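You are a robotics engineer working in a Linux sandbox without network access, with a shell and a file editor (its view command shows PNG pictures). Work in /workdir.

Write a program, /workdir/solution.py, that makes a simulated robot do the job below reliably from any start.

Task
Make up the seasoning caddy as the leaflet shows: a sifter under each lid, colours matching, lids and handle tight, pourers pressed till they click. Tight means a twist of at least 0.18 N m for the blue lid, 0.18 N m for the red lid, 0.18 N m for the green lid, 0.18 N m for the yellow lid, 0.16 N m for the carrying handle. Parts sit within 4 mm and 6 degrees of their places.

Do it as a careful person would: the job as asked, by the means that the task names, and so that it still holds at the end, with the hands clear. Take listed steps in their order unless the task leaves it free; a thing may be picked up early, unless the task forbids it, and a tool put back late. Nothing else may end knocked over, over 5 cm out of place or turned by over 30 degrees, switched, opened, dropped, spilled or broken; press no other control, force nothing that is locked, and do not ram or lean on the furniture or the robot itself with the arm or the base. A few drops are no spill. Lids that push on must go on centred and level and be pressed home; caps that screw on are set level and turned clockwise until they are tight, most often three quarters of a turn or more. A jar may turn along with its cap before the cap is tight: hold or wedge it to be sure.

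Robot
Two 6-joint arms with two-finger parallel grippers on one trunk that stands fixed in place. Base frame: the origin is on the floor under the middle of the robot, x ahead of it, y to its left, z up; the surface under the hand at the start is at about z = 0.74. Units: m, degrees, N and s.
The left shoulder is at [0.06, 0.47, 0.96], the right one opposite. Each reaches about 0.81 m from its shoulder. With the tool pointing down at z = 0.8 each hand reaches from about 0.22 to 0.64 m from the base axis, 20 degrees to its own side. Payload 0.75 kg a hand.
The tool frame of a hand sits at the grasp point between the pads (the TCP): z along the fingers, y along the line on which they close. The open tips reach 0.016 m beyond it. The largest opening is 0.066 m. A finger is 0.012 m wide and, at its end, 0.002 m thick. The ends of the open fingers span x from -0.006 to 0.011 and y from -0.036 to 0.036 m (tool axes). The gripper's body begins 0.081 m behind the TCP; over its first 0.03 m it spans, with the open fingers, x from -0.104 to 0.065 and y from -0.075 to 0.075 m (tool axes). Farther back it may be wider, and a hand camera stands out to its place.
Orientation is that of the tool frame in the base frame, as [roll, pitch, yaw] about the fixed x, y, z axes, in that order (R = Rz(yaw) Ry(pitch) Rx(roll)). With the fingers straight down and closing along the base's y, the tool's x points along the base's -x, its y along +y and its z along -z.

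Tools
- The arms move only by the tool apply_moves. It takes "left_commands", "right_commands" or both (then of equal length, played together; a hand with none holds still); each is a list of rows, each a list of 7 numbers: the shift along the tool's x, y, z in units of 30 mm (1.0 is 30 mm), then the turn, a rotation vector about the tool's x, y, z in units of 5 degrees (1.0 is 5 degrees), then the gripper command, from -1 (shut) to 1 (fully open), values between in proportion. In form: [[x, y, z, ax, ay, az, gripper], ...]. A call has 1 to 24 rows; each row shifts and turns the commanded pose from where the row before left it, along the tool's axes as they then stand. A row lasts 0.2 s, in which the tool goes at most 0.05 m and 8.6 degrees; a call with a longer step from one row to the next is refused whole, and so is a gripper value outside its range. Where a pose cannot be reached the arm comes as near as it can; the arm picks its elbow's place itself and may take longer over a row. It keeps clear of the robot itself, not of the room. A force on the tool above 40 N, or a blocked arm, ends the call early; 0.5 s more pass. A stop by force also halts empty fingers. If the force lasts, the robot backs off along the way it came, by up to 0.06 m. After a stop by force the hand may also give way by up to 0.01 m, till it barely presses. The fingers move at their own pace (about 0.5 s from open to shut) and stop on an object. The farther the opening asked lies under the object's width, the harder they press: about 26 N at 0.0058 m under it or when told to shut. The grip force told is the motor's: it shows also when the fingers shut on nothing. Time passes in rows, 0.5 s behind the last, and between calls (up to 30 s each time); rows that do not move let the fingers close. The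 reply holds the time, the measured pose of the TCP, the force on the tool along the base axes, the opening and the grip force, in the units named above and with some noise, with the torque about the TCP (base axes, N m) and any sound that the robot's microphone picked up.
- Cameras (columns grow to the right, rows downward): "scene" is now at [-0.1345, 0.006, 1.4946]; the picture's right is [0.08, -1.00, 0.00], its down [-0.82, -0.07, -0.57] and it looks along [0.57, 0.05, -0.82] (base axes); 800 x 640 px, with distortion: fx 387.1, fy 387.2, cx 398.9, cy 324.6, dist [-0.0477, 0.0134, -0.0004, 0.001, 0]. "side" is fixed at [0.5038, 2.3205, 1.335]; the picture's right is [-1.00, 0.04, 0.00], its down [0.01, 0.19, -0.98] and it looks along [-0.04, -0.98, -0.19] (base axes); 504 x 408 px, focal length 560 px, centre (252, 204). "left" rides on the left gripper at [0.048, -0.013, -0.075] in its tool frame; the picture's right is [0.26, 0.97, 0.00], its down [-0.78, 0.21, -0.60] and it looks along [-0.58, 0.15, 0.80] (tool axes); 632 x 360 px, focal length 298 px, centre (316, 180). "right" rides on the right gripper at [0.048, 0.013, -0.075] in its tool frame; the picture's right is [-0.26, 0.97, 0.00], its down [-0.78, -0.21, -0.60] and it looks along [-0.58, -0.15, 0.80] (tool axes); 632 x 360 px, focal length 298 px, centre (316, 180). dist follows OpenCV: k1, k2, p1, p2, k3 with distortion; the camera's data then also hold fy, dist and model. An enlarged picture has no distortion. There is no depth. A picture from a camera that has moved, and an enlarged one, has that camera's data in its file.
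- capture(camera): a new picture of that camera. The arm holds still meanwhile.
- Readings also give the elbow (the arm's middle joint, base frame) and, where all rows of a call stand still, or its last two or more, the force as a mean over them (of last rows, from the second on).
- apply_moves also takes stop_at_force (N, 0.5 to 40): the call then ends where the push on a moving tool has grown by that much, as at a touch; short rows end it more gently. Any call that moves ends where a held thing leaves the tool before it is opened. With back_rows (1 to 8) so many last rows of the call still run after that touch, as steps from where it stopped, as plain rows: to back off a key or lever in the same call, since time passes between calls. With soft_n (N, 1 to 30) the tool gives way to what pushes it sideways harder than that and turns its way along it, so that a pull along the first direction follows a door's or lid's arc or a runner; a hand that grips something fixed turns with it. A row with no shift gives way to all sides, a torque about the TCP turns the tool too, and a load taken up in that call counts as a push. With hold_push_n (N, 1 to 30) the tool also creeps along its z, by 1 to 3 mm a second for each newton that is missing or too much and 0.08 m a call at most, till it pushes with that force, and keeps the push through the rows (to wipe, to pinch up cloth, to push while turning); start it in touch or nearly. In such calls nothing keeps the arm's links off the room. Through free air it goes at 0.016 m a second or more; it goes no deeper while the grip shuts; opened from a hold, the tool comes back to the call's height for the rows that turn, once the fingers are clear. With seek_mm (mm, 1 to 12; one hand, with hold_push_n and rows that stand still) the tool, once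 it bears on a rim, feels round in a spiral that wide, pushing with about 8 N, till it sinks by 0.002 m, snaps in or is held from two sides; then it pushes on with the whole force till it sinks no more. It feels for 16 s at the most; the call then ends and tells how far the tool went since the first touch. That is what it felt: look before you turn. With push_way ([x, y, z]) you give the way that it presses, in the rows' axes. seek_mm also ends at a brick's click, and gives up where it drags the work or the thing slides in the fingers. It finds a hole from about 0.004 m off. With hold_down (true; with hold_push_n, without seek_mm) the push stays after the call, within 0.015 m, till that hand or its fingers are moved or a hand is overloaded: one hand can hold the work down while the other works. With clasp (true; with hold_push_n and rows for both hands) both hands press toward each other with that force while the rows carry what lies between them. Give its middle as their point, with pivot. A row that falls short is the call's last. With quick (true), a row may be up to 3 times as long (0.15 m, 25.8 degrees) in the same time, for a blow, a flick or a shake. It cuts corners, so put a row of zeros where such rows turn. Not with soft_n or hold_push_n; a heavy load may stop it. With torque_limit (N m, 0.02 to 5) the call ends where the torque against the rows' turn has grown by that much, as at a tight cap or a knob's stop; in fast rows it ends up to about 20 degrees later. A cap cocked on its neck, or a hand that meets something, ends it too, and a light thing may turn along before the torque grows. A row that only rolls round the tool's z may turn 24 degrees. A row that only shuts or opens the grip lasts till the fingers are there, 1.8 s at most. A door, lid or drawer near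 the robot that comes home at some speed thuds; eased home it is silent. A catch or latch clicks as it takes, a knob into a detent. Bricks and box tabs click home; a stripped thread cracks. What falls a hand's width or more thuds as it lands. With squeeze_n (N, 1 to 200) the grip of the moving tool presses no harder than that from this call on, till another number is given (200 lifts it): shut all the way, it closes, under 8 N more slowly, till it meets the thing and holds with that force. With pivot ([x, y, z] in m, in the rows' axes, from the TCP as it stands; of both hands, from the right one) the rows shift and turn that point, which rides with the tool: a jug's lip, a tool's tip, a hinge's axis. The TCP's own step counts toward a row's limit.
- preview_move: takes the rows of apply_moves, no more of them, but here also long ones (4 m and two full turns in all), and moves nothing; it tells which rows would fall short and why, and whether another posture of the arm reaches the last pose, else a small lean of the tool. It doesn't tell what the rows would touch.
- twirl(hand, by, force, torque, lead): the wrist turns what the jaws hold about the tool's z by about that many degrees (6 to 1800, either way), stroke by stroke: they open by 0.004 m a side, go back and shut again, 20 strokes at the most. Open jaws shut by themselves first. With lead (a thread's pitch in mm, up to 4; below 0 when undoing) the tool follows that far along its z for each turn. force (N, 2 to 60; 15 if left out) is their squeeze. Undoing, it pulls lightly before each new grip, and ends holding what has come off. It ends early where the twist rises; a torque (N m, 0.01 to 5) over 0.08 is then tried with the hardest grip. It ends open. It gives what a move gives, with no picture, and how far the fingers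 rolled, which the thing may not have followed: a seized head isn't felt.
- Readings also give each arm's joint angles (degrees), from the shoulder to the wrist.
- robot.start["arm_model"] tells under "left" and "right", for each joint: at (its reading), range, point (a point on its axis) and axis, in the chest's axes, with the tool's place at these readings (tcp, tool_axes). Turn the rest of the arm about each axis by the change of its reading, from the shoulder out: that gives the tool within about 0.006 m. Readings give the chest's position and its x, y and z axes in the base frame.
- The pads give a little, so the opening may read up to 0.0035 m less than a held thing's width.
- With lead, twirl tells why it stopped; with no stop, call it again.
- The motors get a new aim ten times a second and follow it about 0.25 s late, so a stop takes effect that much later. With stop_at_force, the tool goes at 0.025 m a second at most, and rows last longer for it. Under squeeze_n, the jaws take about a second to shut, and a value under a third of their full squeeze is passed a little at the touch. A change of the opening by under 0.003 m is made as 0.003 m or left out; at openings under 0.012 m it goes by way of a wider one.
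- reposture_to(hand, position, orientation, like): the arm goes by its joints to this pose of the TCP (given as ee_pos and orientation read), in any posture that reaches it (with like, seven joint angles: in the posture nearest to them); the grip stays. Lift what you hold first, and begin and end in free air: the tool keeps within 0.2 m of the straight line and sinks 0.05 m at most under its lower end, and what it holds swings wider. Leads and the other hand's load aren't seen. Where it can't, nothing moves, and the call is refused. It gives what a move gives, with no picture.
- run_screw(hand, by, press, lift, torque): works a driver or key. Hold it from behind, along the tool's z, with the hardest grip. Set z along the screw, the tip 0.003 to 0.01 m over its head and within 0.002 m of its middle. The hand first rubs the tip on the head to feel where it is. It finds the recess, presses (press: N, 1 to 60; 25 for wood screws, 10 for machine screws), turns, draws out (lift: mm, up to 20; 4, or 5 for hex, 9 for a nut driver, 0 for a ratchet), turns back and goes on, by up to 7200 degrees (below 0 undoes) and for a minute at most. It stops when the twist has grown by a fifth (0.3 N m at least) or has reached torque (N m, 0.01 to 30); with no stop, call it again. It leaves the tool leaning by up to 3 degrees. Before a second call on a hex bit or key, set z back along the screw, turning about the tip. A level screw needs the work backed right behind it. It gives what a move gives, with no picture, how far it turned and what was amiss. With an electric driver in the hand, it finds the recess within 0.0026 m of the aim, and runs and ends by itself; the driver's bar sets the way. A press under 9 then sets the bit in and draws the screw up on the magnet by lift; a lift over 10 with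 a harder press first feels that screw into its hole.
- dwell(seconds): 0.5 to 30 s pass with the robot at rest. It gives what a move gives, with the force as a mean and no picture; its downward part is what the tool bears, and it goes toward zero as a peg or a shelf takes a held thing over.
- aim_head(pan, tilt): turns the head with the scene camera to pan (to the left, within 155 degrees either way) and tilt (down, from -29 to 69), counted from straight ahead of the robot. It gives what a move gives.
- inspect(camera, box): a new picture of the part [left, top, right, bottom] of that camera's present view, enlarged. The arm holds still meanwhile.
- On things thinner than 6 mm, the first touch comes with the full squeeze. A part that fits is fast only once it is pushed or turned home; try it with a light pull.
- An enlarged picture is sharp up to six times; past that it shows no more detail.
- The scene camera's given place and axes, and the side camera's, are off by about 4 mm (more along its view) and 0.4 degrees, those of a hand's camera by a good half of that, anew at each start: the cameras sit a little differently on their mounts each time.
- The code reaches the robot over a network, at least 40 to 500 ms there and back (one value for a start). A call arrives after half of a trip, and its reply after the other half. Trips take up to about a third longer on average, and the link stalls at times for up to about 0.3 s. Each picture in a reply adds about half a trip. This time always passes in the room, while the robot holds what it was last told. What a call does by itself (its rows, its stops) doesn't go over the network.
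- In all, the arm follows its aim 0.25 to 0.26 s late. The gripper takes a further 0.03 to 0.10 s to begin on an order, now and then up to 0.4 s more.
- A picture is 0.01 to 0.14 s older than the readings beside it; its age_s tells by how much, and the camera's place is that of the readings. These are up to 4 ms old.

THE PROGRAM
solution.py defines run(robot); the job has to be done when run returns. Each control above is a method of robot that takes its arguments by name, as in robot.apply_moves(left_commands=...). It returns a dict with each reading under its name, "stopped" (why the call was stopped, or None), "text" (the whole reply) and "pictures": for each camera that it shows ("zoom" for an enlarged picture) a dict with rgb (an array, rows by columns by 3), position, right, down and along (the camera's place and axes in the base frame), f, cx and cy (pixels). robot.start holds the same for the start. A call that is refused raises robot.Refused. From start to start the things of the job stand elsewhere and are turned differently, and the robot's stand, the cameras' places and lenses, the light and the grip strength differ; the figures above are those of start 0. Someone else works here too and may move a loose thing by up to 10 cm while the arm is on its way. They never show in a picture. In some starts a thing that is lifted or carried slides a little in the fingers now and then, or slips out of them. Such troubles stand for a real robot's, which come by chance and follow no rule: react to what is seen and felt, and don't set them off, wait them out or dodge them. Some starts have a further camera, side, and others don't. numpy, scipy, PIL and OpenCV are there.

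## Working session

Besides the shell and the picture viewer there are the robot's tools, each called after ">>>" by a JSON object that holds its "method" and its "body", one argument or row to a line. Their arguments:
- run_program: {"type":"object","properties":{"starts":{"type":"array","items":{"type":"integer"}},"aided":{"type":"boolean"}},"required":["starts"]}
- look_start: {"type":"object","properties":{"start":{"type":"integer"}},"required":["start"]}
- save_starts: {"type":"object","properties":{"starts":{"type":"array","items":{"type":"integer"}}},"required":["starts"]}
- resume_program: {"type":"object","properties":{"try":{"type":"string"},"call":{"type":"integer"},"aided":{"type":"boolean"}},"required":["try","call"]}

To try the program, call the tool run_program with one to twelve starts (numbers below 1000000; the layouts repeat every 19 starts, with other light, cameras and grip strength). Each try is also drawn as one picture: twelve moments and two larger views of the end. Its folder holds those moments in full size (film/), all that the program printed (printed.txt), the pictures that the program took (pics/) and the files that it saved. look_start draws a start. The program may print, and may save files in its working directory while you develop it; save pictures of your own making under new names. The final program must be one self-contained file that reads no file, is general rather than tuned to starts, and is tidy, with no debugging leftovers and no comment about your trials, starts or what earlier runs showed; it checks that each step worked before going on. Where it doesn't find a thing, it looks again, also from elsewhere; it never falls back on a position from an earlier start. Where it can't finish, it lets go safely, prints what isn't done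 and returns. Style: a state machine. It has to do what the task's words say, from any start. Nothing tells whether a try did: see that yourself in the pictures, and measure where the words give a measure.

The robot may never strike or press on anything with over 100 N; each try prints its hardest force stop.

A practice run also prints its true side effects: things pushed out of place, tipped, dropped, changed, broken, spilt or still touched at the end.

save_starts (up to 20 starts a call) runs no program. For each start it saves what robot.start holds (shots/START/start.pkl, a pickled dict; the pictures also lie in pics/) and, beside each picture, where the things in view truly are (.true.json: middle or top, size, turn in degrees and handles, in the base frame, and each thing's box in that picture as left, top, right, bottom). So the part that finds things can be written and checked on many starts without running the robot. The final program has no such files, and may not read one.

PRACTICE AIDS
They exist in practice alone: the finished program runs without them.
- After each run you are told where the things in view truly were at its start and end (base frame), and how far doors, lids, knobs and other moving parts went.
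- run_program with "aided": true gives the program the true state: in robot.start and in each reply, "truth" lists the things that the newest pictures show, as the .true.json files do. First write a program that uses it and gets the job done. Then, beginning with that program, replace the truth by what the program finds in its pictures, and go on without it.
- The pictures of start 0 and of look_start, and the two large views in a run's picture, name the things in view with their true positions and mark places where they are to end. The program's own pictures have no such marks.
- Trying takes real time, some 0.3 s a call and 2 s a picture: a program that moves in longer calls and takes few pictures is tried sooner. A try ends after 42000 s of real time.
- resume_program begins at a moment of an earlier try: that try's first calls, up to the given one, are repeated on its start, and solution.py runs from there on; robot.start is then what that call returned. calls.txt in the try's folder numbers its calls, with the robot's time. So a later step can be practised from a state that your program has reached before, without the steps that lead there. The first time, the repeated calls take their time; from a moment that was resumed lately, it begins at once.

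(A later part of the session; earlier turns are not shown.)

```bash
cd /workdir && cat src/45_parts.py src/55_world.py
```

```text
# ---------------------------------------------------------------- parts

def profile(*corners):
    """The outline of a turned piece from its foot up, given as (radius, height) in mm."""
    return 0.001 * np.array(corners, float).T


# The room that each kind of part takes up.
BULK = {
    "jar": profile((23, 0), (23, 52), (18.5, 56), (18.5, 70)),
    "cruet": profile((22.2, 0), (22.2, 72), (12, 90), (12, 104)),
    "holder": profile((15, 0), (15, 61)),
    "sifter": profile((18.7, 0), (18.7, 10)),
    "lid": profile((23.3, 0), (23.3, 22.6)),
    "pourer": profile((6.8, 0), (6.8, 10.2), (12.9, 10.3), (12.9, 20), (3.5, 23), (2.3, 40.5)),
    "handle": profile((7, 0), (7, 119.9), (9, 120), (17, 126), (17, 144), (13, 148)),
    "sleeve": profile((11.5, 0), (11.5, 23)),
    "stud": profile((11, 0), (11, 2), (4, 2.1), (4, 17)),
}
# The pieces of it that a camera makes out, with their colour (None: the part's own).
LOOKS = {
    "jar": [(None, profile((23, 19.4), (23, 45.2)))],
    "cruet": [(None, profile((22.2, 23.3), (22.2, 50.5)))],
    "holder": [("steel", profile((14.7, 0), (14.7, 57))), ("steel", profile((12.9, 60.5), (0, 60.5))),
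               ("black", profile((2.8, 61), (0, 61)))],
    "sifter": [(None, profile((18.5, 9.8), (0, 9.8)))],
    "lid": [(None, profile((0, 0), (23.3, 0), (23.3, 22.6), (0, 22.6)))],
    "pourer": [(None, profile((0, 0), (6, 0), (6.8, 1.5), (6.8, 10.3), (12.9, 10.3), (12.9, 20), (3.5, 23))),
               ("steel", profile((3.5, 23), (2.3, 40.5), (0, 40.5)))],
    "handle": [(None, profile((9, 120), (17, 126), (17, 144), (13, 148), (0, 148))),
               ("steel", profile((0, 0), (7, 0), (7, 120)))],
}
# The contrast from which a part counts as seen, and from which a held part surely has not slid.
PLAIN, PLAIN_IN_HAND = 0.42, 0.55


class Part(Outlined):
    """A turned part: where the middle of its foot is, and its axis from there to its top."""

    def __init__(self, kind, colour, p=(0, 0, 0), axis=UP):
        self.kind, self.colour = kind, colour
        self.p, self.axis = np.array(p, float), unit(axis)
        self.radius, self.height = BULK[kind].max(1)

    def __str__(self):
        return self.kind if self.colour in ("steel", "white", "wood") else f"{self.colour} {self.kind}"

    @property
    def middle(self):
        return self.at(self.height / 2)

    @property
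    def mark(self):
        """The middle of the piece by which it is best made out."""
        return self.at(LOOKS[self.kind][0][1][1].mean())

    @property
    def upright(self):
        return self.axis[2] > 0.7

    def at(self, height):
        return self.p + height * self.axis

    def posed(self, p, axis=UP, height=0.0):
        """The same part with this axis, and with the point at this height on it at p."""
        return Part(self.kind, self.colour, p - height * unit(axis), axis)

    def shifted(self, shift):
        return self.posed(self.p + shift, self.axis)

    def turned(self, R, height):
        """The same part turned about the point at this height on its axis."""
        return self.posed(self.at(height), R @ self.axis, height)

    def righted(self):
        """The same part turned upright about its mark."""
        return self.posed(self.mark, UP, norm(self.mark - self.p))

    def into(self, p, R):
        """The same part in the frame at p with the axes R."""
        return self.posed((self.p - p) @ R, self.axis @ R)

    def out_of(self, p, R):
        """The same part, which is given in the frame at p with the axes R, in the base frame."""
        return self.posed(p + R @ self.p, R @ self.axis)

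    def holds(self, points, shape, margin=0.0):
        """Whether points lie within a profile of the part, grown by a margin."""
        d = points - self.p
        z = d @ self.axis
        r = np.sqrt(np.maximum(np.sum(d * d, -1) - z * z, 0))
        return (r < np.interp(z, shape[1], shape[0]) + margin) & (z > shape[1, 0] - margin) & (z < shape[1, -1] + margin)

    def rings(self, step=1.0, count=16):
        """Rings of points on its surface, at each corner of its bulk and at most a step apart."""
        radii, heights = BULK[self.kind]
        z = np.union1d(heights, np.arange(0, self.height, step))
        ring = heading(np.arange(count) * 2 * np.pi / count) @ between(UP, self.axis).T
        return self.p + z[:, None, None] * self.axis + np.interp(z, heights, radii)[:, None, None] * ring

    def hide_in(self, view, grow=3):
        rings = self.rings()
        for pair in zip(rings, rings[1:]):
            view.hide(np.vstack(pair), grow)

    def edges(self, eye):
        sight = eye - self.p
        height = sight @ self.axis
        u = unit(sight - height * self.axis)
        v, away = np.cross(self.axis, u), max(sight @ u, 1e-6)
        groups = []
        for colour, shape in LOOKS[self.kind]:
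            rows = []
            r, z = shape
            dr, dz = unit(np.diff(shape).T).T
            for k in np.nonzero(r)[0]:
                angles = np.linspace(0, 2 * np.pi, int(12 + 1700 * r[k]), endpoint=False)
                out = np.outer(np.cos(angles), u) + np.outer(np.sin(angles), v)
                # A rim shows as an outline where just one of the faces that meet there faces the eye.
                below, above = ((dz[j] * (away * np.cos(angles) - r[k]) - dr[j] * (height - z[k])) / norm(sight)
                                if 0 <= j < len(dr) else -np.ones_like(angles) for j in (k - 1, k))
                for j, way, shown in ((k - 1, -1, (below > 0.15) & (above < 0)), (k, 1, (above > 0.15) & (below < 0))):
                    rows += [(self.at(z[k]) + r[k] * o, way * (dr[j] * o + dz[j] * self.axis), np.cross(self.axis, o))
                             for o in out[shown]]
            for k in np.nonzero(dz > 0.1)[0]:
                slope = dr[k] / dz[k]
                c = (r[k] + slope * (height - z[k])) / away
                for o in [c * u + side * np.sqrt(1 - c * c) * v for side in (1, -1)] if abs(c) < 1 else []:
                    rows += [(self.at(z[k] + h) + (r[k] + slope * h) * o, -o, dr[k] * o + dz[k] * self.axis)
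                             for h in np.arange(0.001, z[k + 1] - z[k], 0.0025 * norm(sight) / away)]
            if not rows:
                continue
            points, inward, along = np.array(rows).transpose(1, 0, 2)
            shown = np.ones(len(points), bool)
            if self.kind in ("pourer", "handle"):
                to_eye = unit(eye - points)
                outward = unit(np.cross(to_eye, along))
                outward *= -np.sign(np.sum(outward * inward, 1))[:, None]
                run = np.arange(-0.04, 0.04, 0.001)
                rays = (points + 0.0008 * outward)[:, None] + to_eye[:, None] * run[:, None]
                shown = ~np.any(self.holds(rays, shape) | self.holds(rays, BULK[self.kind]) & (run > 0), 1)
            if shown.any():
                groups.append((points[shown], inward[shown], along[shown], colour or self.colour))
        return groups


def width_at(part, height):
    return 2 * np.interp(height, *BULK[part.kind][::-1])


def fit_part(views, part, shift, lean, reaches=(0.003, 0.002, 0.001, 0.001)):
    """Fits a part's pose to its edges in some views.

    The columns of shift and lean span how far its middle is expected to be off and turned.
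    Returns the part as fitted, and the share of its edges in sight that fit.
    """
    first, x = part, np.zeros(6)

    def moved(x):
        return first.posed(first.middle + shift @ x[:3], rot(lean @ x[3:]) @ first.axis, first.height / 2)

    for reach in reaches:
        sizes = [max(2.0, reach * view.scale(first.middle)) for view in views]
        traces = [part.trace(view, size) for view, size in zip(views, sizes)]

        def residual(x):
            now = moved(x)
            turn = between(part.axis, now.axis)
            return np.concatenate([misfit(view, now.p + (t[0] - part.p) @ turn.T, *t[1:3]) * min(1.0, 3 / size)
                                   for view, t, size in zip(views, traces, sizes)]), x
        x = gauss_newton(residual, x, 2, 0.6)[0]
        fitting = np.sum(np.abs(residual(x)[0]) < 1.2)
        part = moved(x)
    return part, fitting / max(sum(t[3] for t in traces), 25)


def resting_poses(part, point, yaws):
    """Ways in which a part may rest with its thickest place over a point of the floor."""
    if part.kind == "pourer":
        return [part.posed(point + part.radius * UP, heading(yaw), 0.015) for yaw in yaws]
    if part.kind == "handle":
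        return [part.posed(point + part.radius * UP, heading(yaw) + 0.04 * UP, 0.135) for yaw in yaws]
    return [part.posed(point)]


def fit_resting(views, part, reaches=(0.003, 0.002, 0.001, 0.001)):
    """Fits the pose of a part that is known to rest on a floor."""
    if part.kind in ("pourer", "handle"):
        lean = np.stack([5 * DEG * UP, 3 * DEG * np.cross(part.axis, UP), 0 * UP], 1)
        return fit_part(views, part, np.diag([0.004, 0.004, 0.001]), lean, reaches)
    return fit_part(views, part, np.diag([0.004, 0.004, 0.0003]), np.zeros((3, 3)), reaches)


def find_resting(view, part, floor):
    """The best match in a view for a part that rests on one of these floor points, and its contrast."""
    centre = floor.mean(0)
    shifts = floor - centre
    yaws = np.arange(0, 360, 6 if part.kind == "handle" else 20) * DEG
    poses = resting_poses(part, centre, yaws)
    scores = np.zeros((len(poses), len(shifts)))
    colour = blur(likeness(view.rgb, part.colour) * (1 - view.hidden), 0.002 * view.scale(centre))
    for k, pose in enumerate(poses):
        points, inward = pose.edges(view.p)[0][:2]
        likely = sample(colour, view.project((points + 0.003 * inward)[::6] + shifts[:, None])).mean(1) > 0.2
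        if likely.any():
            scores[k, likely] = pose.contrast(view, shifts[likely], 0.0025, 3)
    best = (None, 0.0)
    for _ in range(6):
        k, j = np.unravel_index(scores.argmax(), scores.shape)
        if scores[k, j] <= 0.6 * best[1]:
            break
        near = resting_poses(part, floor[j], yaws[k] + (yaws[1] - yaws[0]) * np.array([-0.5, 0, 0.5]))
        found = fit_resting([view], search(view, near, 0.003, 0.0015)[0])[0]
        score = found.plainness(view)
        best = max(best, (found, score), key=lambda match: match[1])
        alike = np.abs(wrap(yaws[:len(poses)] - yaws[k])) < 25 * DEG
        scores[np.ix_(alike, norm(shifts - shifts[j]) < 0.008)] = 0
    return best


# ---------------------------------------------------------------- the table as last seen

SPICES = ("blue", "red", "green", "yellow")
SAUCES = ("black", "orange")
# Each part with its site on the caddy, in the leaflet's order.
ASSEMBLY = ([(Part("jar", c), c) for c in SPICES] + [(Part("sifter", "white"), c) for c in SPICES]
            + [(Part("lid", c), c) for c in SPICES] + [(Part("cruet", c), c) for c in SAUCES]
            + [(Part("pourer", c), c) for c in SAUCES] + [(Part("holder", "steel"), "steel"), (Part("handle", "wood"), "stud")])
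# How each kind of part is seated: on which other kind, and the height of its foot over the wells' floors
# where it enters its seat, where it rests in it, and where it is home.
Seat = namedtuple("Seat", "base entry rest home")
SEATS = {
    "jar": Seat(None, WELL_DEPTH, 0.0, 0.0),
    "cruet": Seat(None, WELL_DEPTH, 0.0, 0.0),
    "holder": Seat(None, WELL_DEPTH, 0.0, 0.0),
    "sifter": Seat("jar", 0.070, 0.064, 0.064),
    "lid": Seat("jar", 0.074, 0.060, 0.0536),
    "pourer": Seat("cruet", 0.104, 0.0965, 0.0956),
    "handle": Seat(None, 0.030, 0.021, 0.015),
}
SLEEVE = (0.097, 0.069)
# The plate that the arms stand on.
PLATE_FRONT, PLATE_TOP = 0.19, 0.836


def step_name(part, site):
    return f"sifter on the {site} jar" if part.kind == "sifter" else str(part)


class World:
    """What stands on the table: the boards, the loose parts, and the parts on the caddy."""

    def __init__(self, caddy):
        self.caddy = caddy
        self.leaflet = self.edge = None
        self.trays = {}
        self.loose = []
        self.fitted = {}

    @property
    def missing(self):
        """The parts whose place is not known."""
        wanted, found = (Counter((part.kind, part.colour) for part in parts)
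                         for parts in ([part for part, _ in ASSEMBLY], self.parts()))
        return [Part(*key) for key in (wanted - found).elements()]

    def fit(self, part, site):
        self.fitted[part.kind, site] = part.into(self.caddy.p, self.caddy.R)

    def on_caddy(self, kind, site):
        return self.fitted[kind, site].out_of(self.caddy.p, self.caddy.R)

    def seat(self, part, site, height):
        """A part upright over its seat, with its foot at this height over the wells' floors."""
        point, base = self.caddy.site(site, height), SEATS[part.kind].base
        return part.posed(at_height(self.on_caddy(base, site).p, point[2]) if base else point)

    def sleeve(self):
        return Part("sleeve", "steel", at_height(self.trays["right"].at(*SLEEVE), TRAY_FLOOR))

    def parts(self):
        return self.loose + [self.on_caddy(*key) for key in self.fitted]

    def before(self, part, eye):
        """The parts beside this one that lie nearer to an eye."""
        return [other for other in self.parts()
                if norm((other.middle - part.middle)[:2]) > 0.015 and norm(other.middle - eye) < norm(part.middle - eye)]

    def floor(self, points):
        """The points of the table or of a tray that lie straight under these."""
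        points = np.array(points, float)
        points[..., 2] = np.where(np.any([tray.outside(points) < 0 for tray in self.trays.values()], 0), TRAY_FLOOR, TABLE)
        return points


class Relief:
    """The heights of all that stands on the table, on a grid."""

    CELL, LOW = 0.002, np.array([0.0, -0.9])
    GRID = level_grid(LOW, (1.0, 0.9), TABLE, CELL)

    def __init__(self, world, without=(), caddy=True):
        heights = np.where(self.GRID[..., 0] < PLATE_FRONT, PLATE_TOP, TABLE).astype(np.float32)
        self.trays = list(world.trays.values())
        for tray in self.trays:
            outside = tray.outside(self.GRID)
            heights[outside < 0] = Tray.LEVEL
            heights[outside < -0.004] = TRAY_FLOOR
        behind, aside = np.moveaxis(world.leaflet.local(self.GRID)[..., :2], -1, 0)
        slope = np.minimum((behind + 0.006) / LEAFLET_SLOPE[0], Leaflet.LENGTH) * LEAFLET_SLOPE[2]
        heights = np.maximum(heights, np.float32(TABLE + slope * (np.abs(aside) < Leaflet.WIDTH / 2 + 0.005)))
        parts = [world.sleeve()] + [part for part in world.loose if part not in without]
        if caddy:
            heights[world.caddy.outside(self.GRID) < 0] = TOP
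            parts += [world.on_caddy(*key) for key in world.fitted if key not in without]
            parts.append(Part("stud", "steel", world.caddy.site("stud", WELL_DEPTH)))
        slices = [np.vstack(pair) for part in parts for pair in itertools.pairwise(part.rings(0.006, 24))]
        layer = np.zeros_like(heights)
        for points in sorted(slices, key=lambda points: points[:, 2].max()):
            hull = cv2.convexHull(np.int32(np.rint((points[:, 1::-1] - self.LOW[::-1]) / self.CELL)))
            cv2.fillConvexPoly(layer, hull, points[:, 2].max())
        self.grown = {0: np.maximum(heights, layer)}

    def cells(self, points):
        index = np.rint((points[..., :2] - self.LOW) / self.CELL).astype(int)
        return tuple(np.clip(index[..., k], 0, self.GRID.shape[k] - 1) for k in (0, 1))

    def under(self, points, margin):
        """The height of the tallest thing within a margin of each point, seen from above."""
        size = round(margin / self.CELL)
        if size not in self.grown:
            y, x = np.ogrid[-size:size + 1, -size:size + 1]
            self.grown[size] = cv2.dilate(self.grown[0], np.uint8(x * x + y * y <= size * size + 1))
        return self.grown[size][self.cells(points)]

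    def clears(self, points, margin, above=0.001):
        return bool(np.all(points[..., 2] > self.under(points, margin) + above))

    def rim_between(self, point, points):
        """Whether a tray's rim stands between a point and any of these points."""
        low = points[points[:, 2] < Tray.LEVEL + 0.002]
        return any(np.any((tray.outside(low) < 0) != (tray.outside(point) < 0)) for tray in self.trays)

    def bare_room(self, height):
        """For each cell, how far off the nearest thing higher than this is; below zero inside one."""
        bare = np.uint8(self.grown[0] <= height)
        return self.CELL * (cv2.distanceTransform(bare, cv2.DIST_L2, 5) - cv2.distanceTransform(1 - bare, cv2.DIST_L2, 5))
```

```bash
cd /workdir && cat src/50_hand.py src/70_eye.py
```

```text
# ---------------------------------------------------------------- hands

def box(xs, ys, zs, step=0.012):
    """Points that fill the faces of a box."""
    axes = [np.linspace(a, b, int(np.ceil((b - a) / step)) + 1) for a, b in (xs, ys, zs)]
    points = np.array(list(itertools.product(*axes)))
    return points[np.any((points == points.min(0)) | (points == points.max(0)), 1)]


TIP = 0.016
FINGER_X = 0.0025
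# A finger's sections from its tip up: height over the tip, half its width, and its thickness.
FINGER = np.array([[0.0, 0.0052, 0.002], [0.052, 0.0215, 0.019], [0.063, 0.031, 0.023], [0.095, 0.024, 0.023]])
BODY = np.vstack([box((-0.024, 0.024), (-0.076, 0.076), (-0.104, -0.077)),
                  box((-0.035, 0.03), (-0.032, 0.032), (-0.23, -0.104)),
                  box((-0.037, 0.027), (-0.024, 0.024), (-0.014, 0.014)) @ rot_y(-27 * DEG) + [-0.072, 0, -0.126],
                  box((0.024, 0.066), (-0.026, 0.026), (-0.097, -0.071))])


def finger_points(opening, side):
    """Points on the edges and faces of one finger, in the tool frame."""
    heights = np.r_[np.arange(0, 0.03, 0.003), np.arange(0.03, FINGER[-1, 0], 0.008)]
    half, thick = (np.interp(heights, FINGER[:, 0], FINGER[:, k]) for k in (1, 2))
    return np.vstack([np.stack([FINGER_X + x * half, side * (opening / 2 + y * thick), TIP - heights], 1)
                      for x in (-1, 0, 1) for y in (0, 1)])


@functools.cache
def fingers(opening):
    return np.vstack([finger_points(opening, 1), finger_points(opening, -1)])


class Hand(Arm):
    """An arm with its camera."""

    def __init__(self, robot, name):
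        super().__init__(robot, name)
        self.gain = None
        self.sightings = []
        self.held = self.grasp = None
        self.mishaps = []
        self.picture_offset = self.pose_in(robot.start["pictures"][name])[0] - chain(self.q)[0]
        self.rest = self.solve(np.array([0.22, -0.66 * self.side, 1.05]), hand_axes(-50 * DEG * self.side))

    def body(self, q):
        """Points on the gripper's body and under the forearm, at these joint readings."""
        p, R = self.pose(q)
        joints = self.shoulder + chain(q)[2]
        return np.vstack([p + BODY @ R.T, np.linspace(joints[2], p - TOOL * R[:, 2], 20) - 0.05 * UP])

    def points(self, q, opening):
        """Points on the whole hand and on what it holds."""
        p, R = self.pose(q)
        load = self.held.rings(0.012).reshape(-1, 3) if self.held else np.zeros((0, 3))
        return np.vstack([self.body(q), p + np.vstack([fingers(opening), load]) @ R.T])

    # -- camera

    def pose_in(self, picture):
        """The tool's pose from the shoulder, as the motors told it when the picture was taken."""
        view = View(picture)
        R = view.R @ self.lens_axes.T
        return view.p - R @ self.lens - self.shoulder, R

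    def look(self):
        picture = self.robot.capture(camera=self.name)["pictures"][self.name]
        p, R = self.pose_in(picture)
        q = inverse(p - self.picture_offset, R, self.q)
        self.q = self.q if q is None else q
        if self.gain is None:
            self.gain = ROOM_GREY / np.percentile(picture["rgb"].reshape(-1, 3), 60, axis=0)
        view = View(picture, self.camera(), self.gain)
        self.hide_fingers(view)
        return view

    def hide_fingers(self, view):
        p, R = self.pose()
        for side in (1, -1):
            points = finger_points(self.width, side)
            view.hide(p + points[points[:, 2] > -0.03] @ R.T, 4)
            view.hide(p + points[(points[:, 2] < -0.02) & (points[:, 2] > -0.06)] @ R.T, 4)

    def hide_in(self, view):
        p, R = self.pose()
        self.hide_fingers(view)
        view.hide(p + BODY[BODY[:, 2] > -0.15] @ R.T, 4)

    def frames(self, q, point):
        """Whether a point lies well inside the camera's picture at these joint readings."""
        place, axes = self.camera(q)
        ray = (point - place) @ axes
        return bool(np.all(np.abs(ray[:2]) < ray[2] * np.array([0.8, 0.45])))

    def sighting_poses(self, caddy, count):
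        """Joint readings from which the camera sees the caddy, as unlike one another as can be."""
        random = np.random.default_rng(0)
        corners = caddy.place(np.array([[x, y, 0] for x in (-0.11, 0.11) for y in (-0.05, 0.05)]))
        lens, axes = self.mount()
        body = BODY[::7]
        toward = bearing(caddy.p - self.shoulder)
        options = []
        for _ in range(6000):
            way, tilt, roll = random.uniform([-1.5, -10 * DEG, -1.6], [1.5, 35 * DEG, 1.6])
            R = hand_axes(toward + way, tilt) @ rot_z(roll)
            sight = unit((R @ axes) @ [*random.uniform([-0.35, -0.25], [0.35, 0.1]), 1])
            p = caddy.p - random.uniform(0.24, 0.42) * sight - R @ lens
            points = p + body @ R.T
            if p[2] < 0.92 or p[2] > 1.08 or p[0] < 0.25 or points[:, 0].max() > caddy.p[0] + 0.08:
                continue
            q = self.solve(p, R, margin=8 * DEG)
            if q is not None and abs(q[3]) < 60 * DEG:
                def rays(c):
                    place, turn = self.camera(q, c)
                    return (unit(corners - place) @ turn).ravel()
                c = self.calibration
                options.append((q, np.stack([rays(c + step) - rays(c) for step in np.diag(CALIBRATION_SPREAD)], 1)))
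                if len(options) == 120:
                    break
        info, chosen = 1e-6 * np.eye(len(CALIBRATION_SPREAD)), []
        for _ in range(min(count, len(options))):
            q, J = options.pop(int(np.argmax([np.linalg.slogdet(info + J.T @ J)[1] for _, J in options])))
            info += J.T @ J
            chosen.append(q)
        tour = [self.q]
        while chosen:
            tour.append(chosen.pop(int(np.argmin([np.abs(q - tour[-1]).max() for q in chosen]))))
        return tour[1:]

    def sight(self, caddy):
        """Adds a view of the caddy, whose place is known, to the calibration. False if it is not made out."""
        view = self.look()
        for _ in range(1 if self.sightings else 2):
            seen, _ = search_caddy(view, caddy.p, 0.08, caddy.yaw + np.arange(-12, 13, 2) * DEG)
            if not self.sightings:
                self.gain = BAMBOO / seen.colour(view)
                view.rgb = view.raw * np.float32(self.gain)
        view = view.moved(np.r_[0, 0, caddy.yaw - seen.yaw, caddy.p - seen.p], seen.p)
        view, edges, share = register(view, caddy)
        if share < 0.6 or len(edges[0]) < 120:
            return False
        self.sightings.append((self.q, view, edges))
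        self.refit()
        return True

    def calibrate(self, caddy):
        """Looks at the caddy, whose place is known, from several poses, and goes back to rest."""
        self.sightings = []
        for q in self.sighting_poses(caddy, 8):
            self.swing(q)
            self.sight(caddy)
        self.swing(self.rest)
        if len(self.sightings) < 6 or self.refit() > 0.6:
            raise Trouble(f"the {self.name} hand's views of the caddy do not agree")

    def refit(self):
        """Fits the calibration to all sightings. Returns the scatter that is left, in pixels."""
        def residual(c):
            data = []
            for q, view, edges in self.sightings:
                view.p, view.R = self.camera(q, c)
                data.append(misfit(view, *edges))
            return np.concatenate(data), 3 * c / CALIBRATION_SPREAD
        self.calibration = gauss_newton(residual, self.calibration, 3)[0]
        return residual(self.calibration)[0].std()

    # -- moves

    def run(self, qs, **options):
        """Follows these joint readings to their end."""
        if qs is None:
            raise Trouble(f"the {self.name} hand cannot reach")
        stopped = qs and self.follow(qs, **options)
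        if stopped:
            raise Trouble(f"the {self.name} hand was stopped: {stopped}")

    def move(self, p, R=None, step=0.03, **options):
        qs = self.line(p, R, step)
        self.run(qs and [self.sparing_waist(q, self.working_point(self.pose(q))) for q in qs], **options)

    def settle(self, p, R):
        """Moves to a pose near by, and again while the joints come to rest too far from it."""
        for slack in (1.0, 1.2, 1.5, 2.0, 2.0):
            self.move(p, R, step=0.012)
            off = self.working_point(self.pose()) - self.working_point((p, R))
            if norm(off[:2]) < 0.0008 * slack and abs(off[2]) < 0.0015 * slack:
                break

    def working_point(self, pose):
        return self.carried(pose).p if self.held else pose[0]

    def parked(self):
        return np.abs(self.q - self.rest).max() < 5 * DEG

    def rise(self, height):
        """Goes straight up by this height, or as much of it as the arm reaches."""
        for share in (1.0, 0.75, 0.5, 0.25):
            qs = self.line(self.pose()[0] + share * height * UP)
            if qs:
                return self.run(qs)

    def ease(self):
        """Stops pushing and twisting, where it stands."""
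        self.follow([self.q], free=False)

    def close_on(self, width, **options):
        """Shuts the fingers, and checks that they have met something of this width."""
        self.grip(0.0, **options)
        if not width - 0.0045 < self.width < width + 0.002:
            raise Trouble(f"the {self.name} hand's fingers stopped at {1000 * self.width:.1f} mm, not {1000 * width:.1f}")

    def release(self, opening):
        self.held = None
        self.grip(opening)

    def twist(self):
        """The clockwise torque that the wrist's roll puts on an upright axis, the joint's friction included."""
        axis = self.pose()[1][:, 2]
        return self.torque @ axis / axis[2]

    def stroke(self, run, cap, push, limit):
        """Goes back to the first of a run of stances, grips a cap, turns it through them and lets go.

        It turns by some 20 degrees at a time, till the twist has twice been over the limit. Returns how often it was.
        """
        grasp = run[0].grasp
        qs = self.path([(grasp_point(cap, grasp, stance.R), stance.R) for stance in run], run[0].q)
        self.run(qs and qs[:np.argmin(norm(qs - self.q))][::-1])
        self.settle(*self.pose(qs[0]))
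        self.close_on(width_at(cap, grasp.height))
        over = 0
        for rows in np.array_split(qs[1:], max(1, round(swept(run) / (20 * DEG)))):
            self.run(list(rows), force=-push * UP, free=False)
            over += self.twist() > limit
            if over == 2:
                break
        self.ease()
        self.release(run[0].opening)
        return over

    def withdraw(self):
        """Stops pushing, lets go of all but a part that it carries, and rises."""
        self.ease()
        if self.held and not self.has_load():
            self.held = None
        if not self.held and self.opening < self.width + 0.002:
            self.grip(min(self.width + 0.012, OPEN))
        self.rise(0.05 if self.held else 0.08)

    # -- what it holds

    def take(self, part, grasp):
        """Closes the fingers on a part; they draw it to the middle between them."""
        self.close_on(width_at(part, grasp.height))
        held = part.into(*self.pose())
        self.held = held.posed(held.at(grasp.height) * [1, 0, 1], held.axis * [1, 0, 1], grasp.height)
        self.grasp = grasp

    def carried(self, pose=None):
        """The held part, where it is with the tool at this pose."""
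        return self.held.out_of(*(pose or self.pose()))

    def has_load(self):
        return self.width > width_at(self.held, self.grasp.height) - 0.008

    def check_load(self):
        if not self.has_load():
            raise Trouble(f"the {self.held} has left the {self.name} hand")

    def see_load(self, view):
        """Finds out from a view how the held part now lies in the fingers."""
        self.check_load()
        p, R = self.pose()
        shift, lean = R * [0.003, 0.0007, 0.003], R * [1.5 * DEG, 4 * DEG, 1.5 * DEG]
        part = fit_part([view], self.carried(), shift, lean)[0]
        if part.plainness(view) < PLAIN_IN_HAND:
            poses = [self.carried().turned(rot(angle * DEG * R[:, 1]), self.grasp.height) for angle in range(-24, 25, 3)]
            slid = fit_part([view], search(view, poses, 0.018, 0.0015, plane=R[:, [0, 2, 1]])[0], shift, lean)[0]
            evidence = [(match.plainness(view) - 0.25) * match.in_sight(view) for match in (part, slid)]
            part = slid if evidence[1] > 1.3 * evidence[0] else part
        if part.plainness(view) < PLAIN:
            raise Trouble(f"the {self.held} is not made out in the {self.name} hand")
        self.held = part.into(p, R)

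    def placing(self, foot, near, axis=UP):
        """The tool pose nearest to the axes `near` that puts the held part's foot there, along this axis."""
        R = between(near @ self.held.axis, axis) @ near
        return foot - R @ self.held.p, R


# ---------------------------------------------------------------- the scene camera

WORK_AREA = np.array([0.47, 0.07])
SIDES = {"left": 1, "right": -1}
USUAL_SIDE = {"jar": "left", "cruet": "left", "pourer": "left", "holder": "left",
              "sifter": "right", "lid": "right", "handle": "right"}


def turned(kind, x, y, degrees):
    return [kind(x, y, angle * DEG) for angle in degrees]


def fit_caddy(world, view, covering=(), reaches=(0.004, 0.002, 0.001)):
    """The caddy fitted to a view, starting from where it was; None if it is not there."""
    caddy, share = fit_board(view.without([*world.parts(), *covering]), world.caddy, reaches)
    return caddy if share > 0.65 else None


def follow_caddy(world, view, covering=()):
    """Brings the caddy's pose up to date from a view, if that shows enough of it. False if it is not made out."""
    last = world.caddy
    if last.in_sight(view.without([*world.parts(), *covering])) < 50:
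        return True
    found = fit_caddy(world, view, covering)
    if found is None:
        world.caddy = search_caddy(view.without(covering), last.p, 0.13, last.yaw + np.arange(-60, 61, 2) * DEG)[0]
        found = fit_caddy(world, view, covering, (0.008, 0.006, 0.004, 0.002, 0.001))
    world.caddy = found or last
    return found is not None


def refind(world, view, part, reach):
    """A resting part as a view shows it, within reach of where it was; None if it is not there."""
    view = view.without(world.before(part, view.p))
    turns = [0] if part.upright else range(-8, 9, 4) if part.kind == "handle" else range(-30, 31, 10)
    near = search(view, [part.turned(rot_z(turn * DEG), part.height / 2) for turn in turns], reach, 0.0015)[0]
    found = fit_resting([view], near)[0]
    return found if found.plainness(view) > PLAIN else None


def find_missing(world, view, parts, around, reach):
    """Looks for these missing parts on the floor round a point, and notes those that the view shows."""
    view = view.without(world.parts())
    view.hide(world.caddy.place(box(*zip(-Caddy.HALF, Caddy.HALF), (TABLE - TOP, 0), 1)), 2)
    view.hide(world.leaflet.edges(view.p)[0][0], 3)
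    floor = world.floor(level_grid(around[:2] - reach, around[:2] + reach, TABLE, 0.003).reshape(-1, 3))
    floor = floor[world.caddy.outside(floor) > 0.005]
    for part in parts:
        for other in world.loose:
            floor = floor[~other.holds(floor + 0.008 * UP, BULK[other.kind], 0.008)]
        matches = [find_resting(view, part, floor)]
        if part.kind == "handle":
            standing = fit_part([view], part.posed(world.sleeve().p), 0.003 * np.eye(3), np.diag([2, 2, 0]) * DEG,
                                (0.005, 0.003, 0.002, 0.001))[0]
            matches.append((standing, standing.plainness(view)))
        found, plainness = max(matches, key=lambda match: match[1])
        if plainness > PLAIN:
            found.hide_in(view)
            world.loose.append(found)


class Eye:
    """The scene camera, set right by its first view of the caddy."""

    def __init__(self, robot):
        self.robot = robot
        self.wide = self.pose = self.gain = None

    def tile(self, xs, ys, zs=(TABLE, TABLE)):
        """An enlarged view of a box."""
        pixels = self.wide.project(box(xs, ys, zs, 1))
        frame = [*np.maximum(pixels.min(0), 0), *np.minimum(pixels.max(0), self.wide.size)]
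        picture = self.robot.inspect(camera="scene", box=[float(v) for v in frame])["pictures"]["zoom"]
        return View(picture, self.pose, self.gain)

    def middle(self, y):
        return self.tile((0.2, 0.76), (y - 0.22, y + 0.22))

    def beside(self, y):
        return self.tile((0.25, 0.7), (y - 0.21, y + 0.21), (TABLE, TABLE + 0.06))

    def find_caddy(self):
        for pan in (8, -10, 26):
            self.robot.aim_head(pan=pan, tilt=50)
            picture = self.robot.capture(camera="scene")["pictures"]["scene"]
            self.pose, self.wide = None, View(picture, gain=ROOM_GREY / np.median(picture["rgb"].reshape(-1, 3), 0))
            caddy = search_caddy(self.wide, WORK_AREA, 0.25, np.arange(0, 360, 3) * DEG)[0]
            self.gain = BAMBOO / caddy.colour(self.wide)
            view = self.middle(caddy.p[1])
            caddy = fit_board(view, caddy, (0.008, 0.006, 0.004, 0.002))[0]
            view, _, share = register(view, caddy)
            if share > 0.7:
                self.pose = view.p, view.R
                self.wide = View(picture, self.pose, self.gain)
                return caddy
        raise Trouble("the caddy is nowhere to be seen")

    def first_survey(self):
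        """Finds the caddy, the trays, the leaflet and the table's edge."""
        world = World(self.find_caddy())
        for side, sign in SIDES.items():
            y = world.caddy.p[1] + 0.31 * sign
            view = self.beside(y)
            world.trays[side] = fit_board(view, search(view, turned(Tray, 0.48, y, range(-8, 9, 2)), 0.09, 0.005, 2)[0])[0]
        x, y = np.mean([tray.p[:2] for tray in world.trays.values()], 0)
        leaflet = search(self.wide, turned(Leaflet, x + 0.2, y, range(-12, 13, 2)), (0.12, 0.15), 0.007)[0]
        world.leaflet = fit_board(self.wide, leaflet, (0.008, 0.005))[0]
        world.edge = search(self.wide, turned(TableEdge, x - 0.22, y, np.arange(-3, 3.1, 0.5)), (0.06, 0), 0.003)[0]
        return world

    def survey(self, world, sides):
        """Brings the caddy and the loose parts on these sides of it up to date."""
        y = np.mean([tray.p[1] for tray in world.trays.values()])
        areas = {side: (self.beside(world.trays[side].p[1]), world.trays[side].p) for side in sides}
        areas["middle"] = self.middle(y), np.array([WORK_AREA[0], y])
        if not follow_caddy(world, areas["middle"][0]):
            raise Trouble("the caddy is not made out")
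        for part in sorted(world.loose, key=lambda part: part.p[0]):
            view, centre = min(areas.values(), key=lambda area: abs(area[1][1] - part.p[1]))
            if abs(centre[1] - part.p[1]) < 0.21:
                world.loose.remove(part)
                hidden = part.in_sight(view.without(world.before(part, view.p))) < 0.5 * part.in_sight(view)
                found = part if hidden else refind(world, view, part, 0.006)
                world.loose += [found] if found else []
        for usual in (True, False):
            for side, (view, centre) in areas.items():
                parts = [part for part in world.missing if (USUAL_SIDE[part.kind] == side) == usual]
                find_missing(world, view, sorted(parts, key=lambda part: list(USUAL_SIDE).index(part.kind)), centre, 0.25)
```

```bash
cd /workdir && cat src/60_plan.py
```

```text
# ---------------------------------------------------------------- planning

# How a part is gripped: at which heights along it, how far the fingertips reach past its axis there,
# and at which angles in degrees between the fingers and that axis.
Grip = namedtuple("Grip", "heights overlap angles")
GRIPS = {
    "jar": Grip((0.043,), 0.008, (0, 10, 20, 30, 40, -20)),
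    "cruet": Grip((0.062,), 0.008, (0, 10, 20, 30, 40, -20)),
    "holder": Grip((0.045,), 0.008, (0, 10, 20, 30, 40, -20)),
    "sifter": Grip((0.007,), 0.0035, (0, 10, 20, 30, 40, -20, -35)),
    "lid": Grip((0.014,), 0.008, (0, 10, 20, 30, 40, -20, -35)),
    "pourer": Grip((0.016,), 0.005, (45, 55, 65, 75, 90, -45, -55, -65)),
    "handle": Grip((0.095, 0.108, 0.08, 0.065, 0.05, 0.035), 0.004, (90, 75, 105, 60, 120, -90, -75, -105, -60, -120)),
}
JAR_HOLD = Grip((0.027,), 0.007, (50, 57, 64))
KNOB = Grip((0.136,), 0.008, (0,))
TURNS = {"lid": Grip((0.014,), 0.008, (0, 10, 20, 30)), "handle": Grip((0.136,), 0.008, (0, 10, 20))}
PRESS = Grip((0.022,), 0.0, (0, 10, 20, 30))
TIGHTEN = Grip((0.016,), 0.007, (20, 30, 40))
# Walls beside the caddy's wells that the fingers can pinch: middle, direction and thickness.
Wall = namedtuple("Wall", "x y yaw width")
WALLS = [Wall(x, -0.038, 90 * DEG, 0.0236) for x in (0.0, -0.072, 0.072)] + [Wall(0.05, 0.0656, 0.0, 0.0188)]
# Where both hands reach all of the caddy: near the robot, lengthwise, its jars toward the right hand.
WORK_POSE, WORK_LEEWAY = np.array([0.38, 0.08, -8 * DEG]), np.array([0.025, 0.025, 6 * DEG])

Grasp = namedtuple("Grasp", "height overlap angle")
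Stance = namedtuple("Stance", "cost hand grasp p R q opening")


def grasps(grip):
    return [Grasp(height, grip.overlap, angle * DEG) for height in grip.heights for angle in grip.angles]


def grasp_point(part, grasp, R):
    """Where the TCP lies when the tool, with the axes R, grips the part so."""
    return part.at(grasp.height) - R @ [FINGER_X, 0, TIP - grasp.overlap]


def clearance(part, stance):
    """How far a hand must rise from a stance for its fingertips to be well over the part."""
    return part.rings()[..., 2].max() + 0.018 - (stance.p + TIP * stance.R[:, 2])[2]


def grasp_axes(part, grasp, spin):
    frame = np.eye(3) if part.upright else rot_z(bearing(part.axis)) @ rot_y(np.pi / 2)
    return between(frame[:, 2], part.axis) @ frame @ hand_axes(spin, grasp.angle)


def strain(q):
    """What speaks against a posture: an arm near its stretch, and a wrist near its limits."""
    limits = np.r_[q[2] - 45 * DEG, q[4] - 22 * DEG, 112 * DEG - q[4], 70 * DEG - abs(q[3]), 140 * DEG - abs(q[5])]
    return np.maximum(-limits, 0) @ [0.15, 0.15, 0.1, 0.02, 0.02] / DEG


def crowding(relief, points, margins=(0.012, 0.008, 0.006, 0.004, 0.002), costs=(0, 0.3, 0.8, 2, 6)):
    """What speaks against having these points where they are; infinite if they touch something."""
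    return next((cost for margin, cost in zip(margins, costs) if relief.clears(points, margin)), np.inf)


def stance_at(hand, relief, part, grasp, R, rise, near=WRIST_DOWN):
    """The stance in which a hand with the axes R grips a part and can rise straight up; None if it cannot."""
    p = grasp_point(part, grasp, R)
    q = hand.solve(p, R, near, 2 * DEG)
    top = None if q is None else hand.solve(p + rise * UP, R, q, 0.5 * DEG)
    if top is None:
        return None
    cost = strain(q) + crowding(relief, hand.body(q) - 0.005 * UP, (0.024, 0.016, 0.01), (0, 0.5, 2))
    cost += 3 * sum(np.trace(R @ axes.T) > 1 + 2 * np.cos(30 * DEG) for axes in hand.mishaps)
    width = width_at(part, grasp.height)
    if cost == np.inf or relief.rim_between(part.at(grasp.height), p + fingers(width + 0.016) @ R.T):
        return None
    extra, opening = min((crowding(relief, p + fingers(width + gap) @ R.T + 0.001 * UP) + penalty, width + gap)
                         for gap, penalty in ((0.016, 0), (0.011, 0.6), (0.007, 2)))
    return Stance(cost + extra, hand, grasp, p, R, q, opening) if extra < np.inf else None


def stances(hand, relief, part, grasp, rise, step=10 * DEG):
    """The stances for a grasp all round a part, best first."""
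    found = []
    for spin in np.arange(0, 2 * np.pi, step):
        R = grasp_axes(part, grasp, spin)
        # Fingers that close level, or nearly, keep a lying part from rolling away.
        roll = abs(np.arcsin(R[2, 1]))
        stance = roll < 35 * DEG and (part.upright or R[2, 2] < 0) and stance_at(hand, relief, part, grasp, R, rise)
        if stance:
            found.append(stance._replace(cost=stance.cost + 4 * roll + 0.2 * abs(stance.q[5])))
    return sorted(found, key=lambda stance: stance.cost)


def awkwardness(grip, grasp):
    """What speaks against a grasp wherever it is made: a lean of the hand, and a hold far from the first choice."""
    angle = abs(grasp.angle) / DEG
    return abs(angle - grip.angles[0]) / 25 + (grasp.angle < 0) + 40 * abs(grasp.height - grip.heights[0])


def plan_pick(hands, relief, part, grip=None):
    """Stances in which to take hold of a part, best first."""
    grip = grip or GRIPS[part.kind]
    found = [stance._replace(cost=stance.cost + awkwardness(grip, grasp))
             for hand in hands for grasp in grasps(grip) for stance in stances(hand, relief, part, grasp, 0.04)[:2]]
    return sorted(found, key=lambda stance: stance.cost)


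def plan_transfer(hands, relief, part, target):
    """The best pair of stances that picks a part up and sets it down as target, and its cost; or None."""
    best = (np.inf, None, None)
    places = {}
    for pick in plan_pick(hands, relief, part):
        key = (pick.hand, pick.grasp)
        if pick.cost < best[0] and key not in places:
            places[key] = stances(pick.hand, relief, target, pick.grasp, 0.035)[:4]
        for place in places.get(key, []):
            cost = pick.cost + place.cost + 0.2 * norm(place.q - pick.q)
            if cost < best[0]:
                best = (cost, pick, place)
    return best if best[1] else None


def free_spots(world, relief, part, toward):
    """The part set down on bare, flat places, those nearest to a point first."""
    grid = level_grid((world.edge.p[0] + 0.05, -0.5), (0.6, 0.7), TABLE, 0.02).reshape(-1, 3)
    floor = world.floor(grid)
    room = np.where(floor[:, 2] > TABLE, *(relief.bare_room(z + 0.001)[relief.cells(grid)] for z in (TRAY_FLOOR, TABLE)))
    floor = floor[room > part.radius + 0.018]
    return [part.posed(point) for point in floor[np.argsort(norm(floor - at_height(toward, TABLE)))]]


def plan_relay(world, hands, relief, part, target):
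    """A transfer to a free spot from which a hand can bring the part to its target, and its cost; or None."""
    best = None
    for giver, taker in itertools.product(hands, hands):
        middle = (0.45 * giver.shoulder + 0.55 * taker.shoulder) * [0, 1, 1] + [0.3, 0, 0]
        for spot in free_spots(world, relief, part, middle)[:24:4] if plan_pick([giver], relief, part) else []:
            second = plan_transfer([taker], relief, spot, target)
            first = second and plan_transfer([giver], relief, part, spot)
            if first and (best is None or first[0] + second[0] < best[0]):
                best = (first[0] + second[0], *first[1:], spot)
    return best


def sweeps(hand, relief, part, grasp, step):
    """Runs of stances in which a hand turns an upright part clockwise, by a step from each to the next."""
    runs = []
    for spin in np.arange(0, -4 * np.pi, -step):
        last = runs[-1][-1].q if runs and runs[-1] else WRIST_DOWN
        stance = stance_at(hand, relief, part, grasp, grasp_axes(part, grasp, spin), 0.025, last)
        if stance and runs and (not runs[-1] or np.abs(stance.q - last).max() < 3 * step):
            runs[-1].append(stance)
        else:
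            runs.append([])
    return [run for run in runs if len(run) > 1]


def swept(run):
    """The angle through which a run of stances turns."""
    return sum(norm(rot_vector(b.R @ a.R.T)) for a, b in itertools.pairwise(run))


def plan_stroke(hands, relief, part):
    """The longest easy run of stances that turns a part clockwise; or None."""
    best = (0.0, None)
    for hand, grasp in itertools.product(hands, grasps(TURNS[part.kind])):
        for run in sweeps(hand, relief, part, grasp, 7.5 * DEG):
            worth = (len(run) - 1) / (4 + np.mean([stance.cost for stance in run]))
            best = max(best, (worth, run), key=lambda option: option[0])
    return best[1]


def gap_between(a, b, opening_a, opening_b):
    """The least distance between two hands in these stances."""
    first, second = (s.hand.points(s.q, opening) for s, opening in ((a, opening_a), (b, opening_b)))
    return cKDTree(first).query(second, distance_upper_bound=0.05)[0].min()


def plan_tightening(hands, relief, jar, lid):
    """A stance that holds a jar, a short run of stances in which the other hand turns its lid, and the cost."""
    best = (np.inf, None, None)
    width = 2 * jar.radius
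    for holder, turner in itertools.permutations(hands):
        holds = [stance for grasp in grasps(JAR_HOLD) for stance in stances(holder, relief, jar, grasp, 0.055, 4 * DEG)[:8]]
        runs = [run[k:k + 5] for grasp in grasps(TIGHTEN) if holds
                for run in sweeps(turner, relief, lid, grasp, 5 * DEG) for k in range(len(run) - 4)]
        runs = {(run[0].grasp, round(run[0].q[5], 3)): run for run in runs}.values()
        pairs = [(hold.cost + np.mean([stance.cost for stance in run]), hold, run) for hold in holds for run in runs]
        for cost, hold, run in sorted(pairs, key=lambda pair: pair[0]):
            if cost >= best[0]:
                break
            if unit(hold.R[:2, 2]) @ unit(run[2].R[:2, 2]) < -0.7:
                gap = min(gap_between(hold, stance, width, stance.opening) for stance in (run[0], run[-1]))
                cost += 400 * max(0.02 - gap, 0) if gap > 0.008 else np.inf
                best = min(best, (cost, hold, run), key=lambda option: option[0])
    return best if best[1] else None


def plan_handover(giver, taker, relief, handle, grasp, stud):
    """Stances in which one hand holds the handle upright in the air and the other takes its knob; or None."""
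    best = (np.inf, None, None)
    knob = grasps(KNOB)[0]
    for x, y, z in itertools.product((0.3, 0.38), stud[1] + np.array([-0.08, 0, 0.08, 0.16]), (0.82, 0.87, 0.92)):
        held = handle.posed(np.array([x, y, z]))
        if not relief.clears(held.rings()[0], 0.03, 0.03):
            continue
        gives = stances(giver, relief, held, grasp, 0.0)[:4]
        takes = stances(taker, relief, held, knob, 0.04)[:12:2] if gives else []
        for give, take in itertools.product(gives, takes):
            if give.cost + take.cost < best[0]:
                gap = gap_between(give, take, give.opening, take.opening)
                cost = give.cost + take.cost + (200 * max(0.025 - gap, 0) if gap > 0.01 else np.inf)
                best = min(best, (cost, give, take), key=lambda option: option[0])
    return best if best[1] else None


def raised(hand, q, z):
    """Joint readings with the TCP lifted to this height, drawn toward the shoulder as far as that needs."""
    p, R = hand.pose(q)
    outward = heading(q[0])
    options = (hand.solve(at_height(p, z) - back * outward, R, q) for back in np.arange(0, 0.2, 0.005))
    return q if z <= p[2] else next((found for found in options if found is not None), None)


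def viewpoint(relief, stance, point, height):
    """Joint readings at least this high over a stance from which the camera sees a point well; or None."""
    hand, lean = stance.hand, rot_vector(between(-UP, stance.R[:, 2]))
    for less, z, share in itertools.product((0, 0.4, 0.8), height + np.arange(0, 0.12, 0.012), (1.0, 0.6, 0.0)):
        p, R = stance.p + z * UP, rot(-less * lean) @ stance.R
        x = R[:, 0]
        aside = np.clip(((point - p) @ x + 0.008) / (x[:2] @ x[:2]), 0, 0.2)
        q = hand.solve(p + share * aside * x * [1, 1, 0], R, stance.q)
        if q is not None and hand.frames(q, point) and relief.clears(hand.points(q, stance.opening), 0.008, 0.008):
            return q
    return None


def plan_lookouts(world, hand):
    """Spots all over a hand's half of the table, each with joint readings from which its camera sees it."""
    found = []
    for y, x in itertools.product(-hand.side * np.array([0.0, 0.2, 0.4, 0.6]), (0.34, 0.58)):
        spot = np.array([x, y + world.caddy.p[1] / 2, TABLE])
        lens, axes = hand.mount()
        for tilt in (-20, -10, 0, 15):
            R = hand_axes(bearing(spot - hand.shoulder), tilt * DEG)
            q = hand.solve(spot - 0.36 * R @ axes @ unit([0, -0.15, 1]) - R @ lens, R, margin=3 * DEG)
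            if q is not None:
                found.append((spot, q))
                break
    return found


def plan_route(hand, relief, start, end, opening, others=None):
    """Joint readings to pass, up, across and down, that keep a hand and its load clear of things; or None."""
    tree = None if others is None else cKDTree(others)

    def gap(points):
        return np.inf if tree is None else tree.query(points, distance_upper_bound=0.05)[0].min()

    def passable(a, b, margin, above):
        count = int(max(norm(hand.pose(a)[0] - hand.pose(b)[0]) / 0.012, np.abs(a - b).max() / (5 * DEG))) + 2
        for q in np.linspace(a, b, count)[1:-1]:
            points = hand.points(q, opening)
            if not relief.clears(points, margin, above) or gap(points) < least_gap:
                return False
            if hand.held and hand.held.kind in ("jar", "cruet", "holder"):
                if hand.carried(hand.pose(q)).axis[2] < np.cos(14 * DEG):
                    return False
        return True

    least_gap = min(0.03, *(0.8 * gap(hand.points(q, opening)) for q in (start, end)))
    low, high = sorted(hand.pose(q)[0][2] for q in (start, end))
    for z in np.arange(low, max(high, 1.1), 0.025):
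        a, b = raised(hand, start, z), raised(hand, end, z)
        if a is not None and b is not None and passable(a, b, 0.016, 0.015):
            if passable(start, a, 0.002, 0.0) and passable(b, end, 0.002, 0.0):
                return [start, a, b, end]
    return None


def work_cost(world, x, y, yaw):
    """What speaks against working on the caddy at these poses: distance from WORK_POSE, and overhang."""
    off = np.stack([x - WORK_POSE[0], y - WORK_POSE[1], wrap(yaw - WORK_POSE[2])], -1) / WORK_LEEWAY
    front = x - np.abs(np.cos(yaw)) * Caddy.HALF[0] - np.abs(np.sin(yaw)) * Caddy.HALF[1]
    return np.sum(off * off, -1) + (np.maximum(world.edge.p[0] - front, 0) / 0.025) ** 4


def plan_slide(world):
    """Poses through which the caddy slides to where it is best worked on; None if it stands well enough."""
    here = world.caddy.state
    if work_cost(world, *here) < 1.5:
        return None
    steps = np.array([0.01, 0.01, 5 * DEG])
    counts = np.array([41, 41, 72])
    index = np.indices(counts).reshape(3, -1).T
    poses = here + (index - counts // 2) * steps
    rim = np.array([row[0] for row in rectangle_edges(Caddy.HALF, 0.015)] + list(box(*zip(-Caddy.HALF, Caddy.HALF), (0, 0), 1)))
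    relief = Relief(world, caddy=False)
    bare = relief.bare_room(TABLE + 0.002)
    room = np.empty(len(poses))
    for k, yaw in enumerate(poses[:counts[2], 2]):
        room[k::counts[2]] = bare[relief.cells(poses[k::counts[2], None] + rim @ rot_z(yaw).T)].min(1)
    room = np.minimum(room, poses[:, 0] - world.edge.p[0] - 0.06)
    toll = 1 + 8 * np.exp(-np.maximum(room, -0.01) / 0.005)
    start = np.ravel_multi_index(counts // 2, counts)
    usable = room >= min(0.003, room[start] - 0.002)
    links = []
    for move in itertools.product((-1, 0, 1), repeat=3):
        a = np.nonzero(usable)[0]
        to = index[a] + move
        b = np.ravel_multi_index(to.T, counts, mode=("clip", "clip", "wrap"))
        keep = usable[b] & (a != b)
        links.append(((toll[a] + toll[b])[keep] * norm(move * steps * [1, 1, 0.13]), a[keep], b[keep]))
    length, a, b = (np.concatenate(column) for column in zip(*links))
    way, before = csgraph.dijkstra(csr_matrix((length, (a, b)), (len(poses),) * 2), indices=start, return_predecessors=True)
    cost = work_cost(world, *poses.T) + 200 * np.maximum(0.02 - room, 0)
    goal = np.argmin(cost + 3 * way)
    if cost[start] < cost[goal] + 1.5:
        return None
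    path = [goal]
    while path[-1] != start:
        path.append(before[path[-1]])
    path = poses[path[::-1]]
    path[:, 2] = np.unwrap(path[:, 2])
    path[1:-1] = (path[:-2] + path[1:-1] + path[2:]) / 3
    return [Caddy(*pose) for pose in path]


def pinch_pose(caddy, wall, flip, angle):
    R = hand_axes(caddy.yaw + wall.yaw + flip, angle)
    return caddy.at(wall.x, wall.y, -0.003) - R @ [FINGER_X, 0, TIP - 0.0055], R


def plan_pinch(world, hands, path):
    """The hand and the pinch that take the caddy farthest along a path, and how many of its poses that is."""
    around, loaded = Relief(world, caddy=False), Relief(world)
    best = (0.0, None, None, 0)
    for hand, wall, flip, angle in itertools.product(hands, WALLS, (0, np.pi), np.array([0, 12, 24, 36]) * DEG):
        qs = []
        for caddy in path:
            p, R = pinch_pose(caddy, wall, flip, angle)
            q = hand.solve(p, R, qs[-1] if qs else WRIST_DOWN, 2 * DEG)
            if q is None or hand.solve(p + 0.04 * UP, R, q) is None or not around.clears(hand.body(q), 0.016, 0.008):
                break
            qs.append(q)
        if len(qs) > min(3, len(path) - 1) and loaded.clears(hand.points(qs[0], wall.width + 0.016) + 0.012 * UP, 0.004):
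            worth = len(qs) / (4 + 50 * np.hypot(wall.x, wall.y) + 3 * angle + np.mean([strain(q) for q in qs]))
            best = max(best, (worth, hand, (wall, flip, angle), len(qs)), key=lambda option: option[0])
    return best[1:]
```

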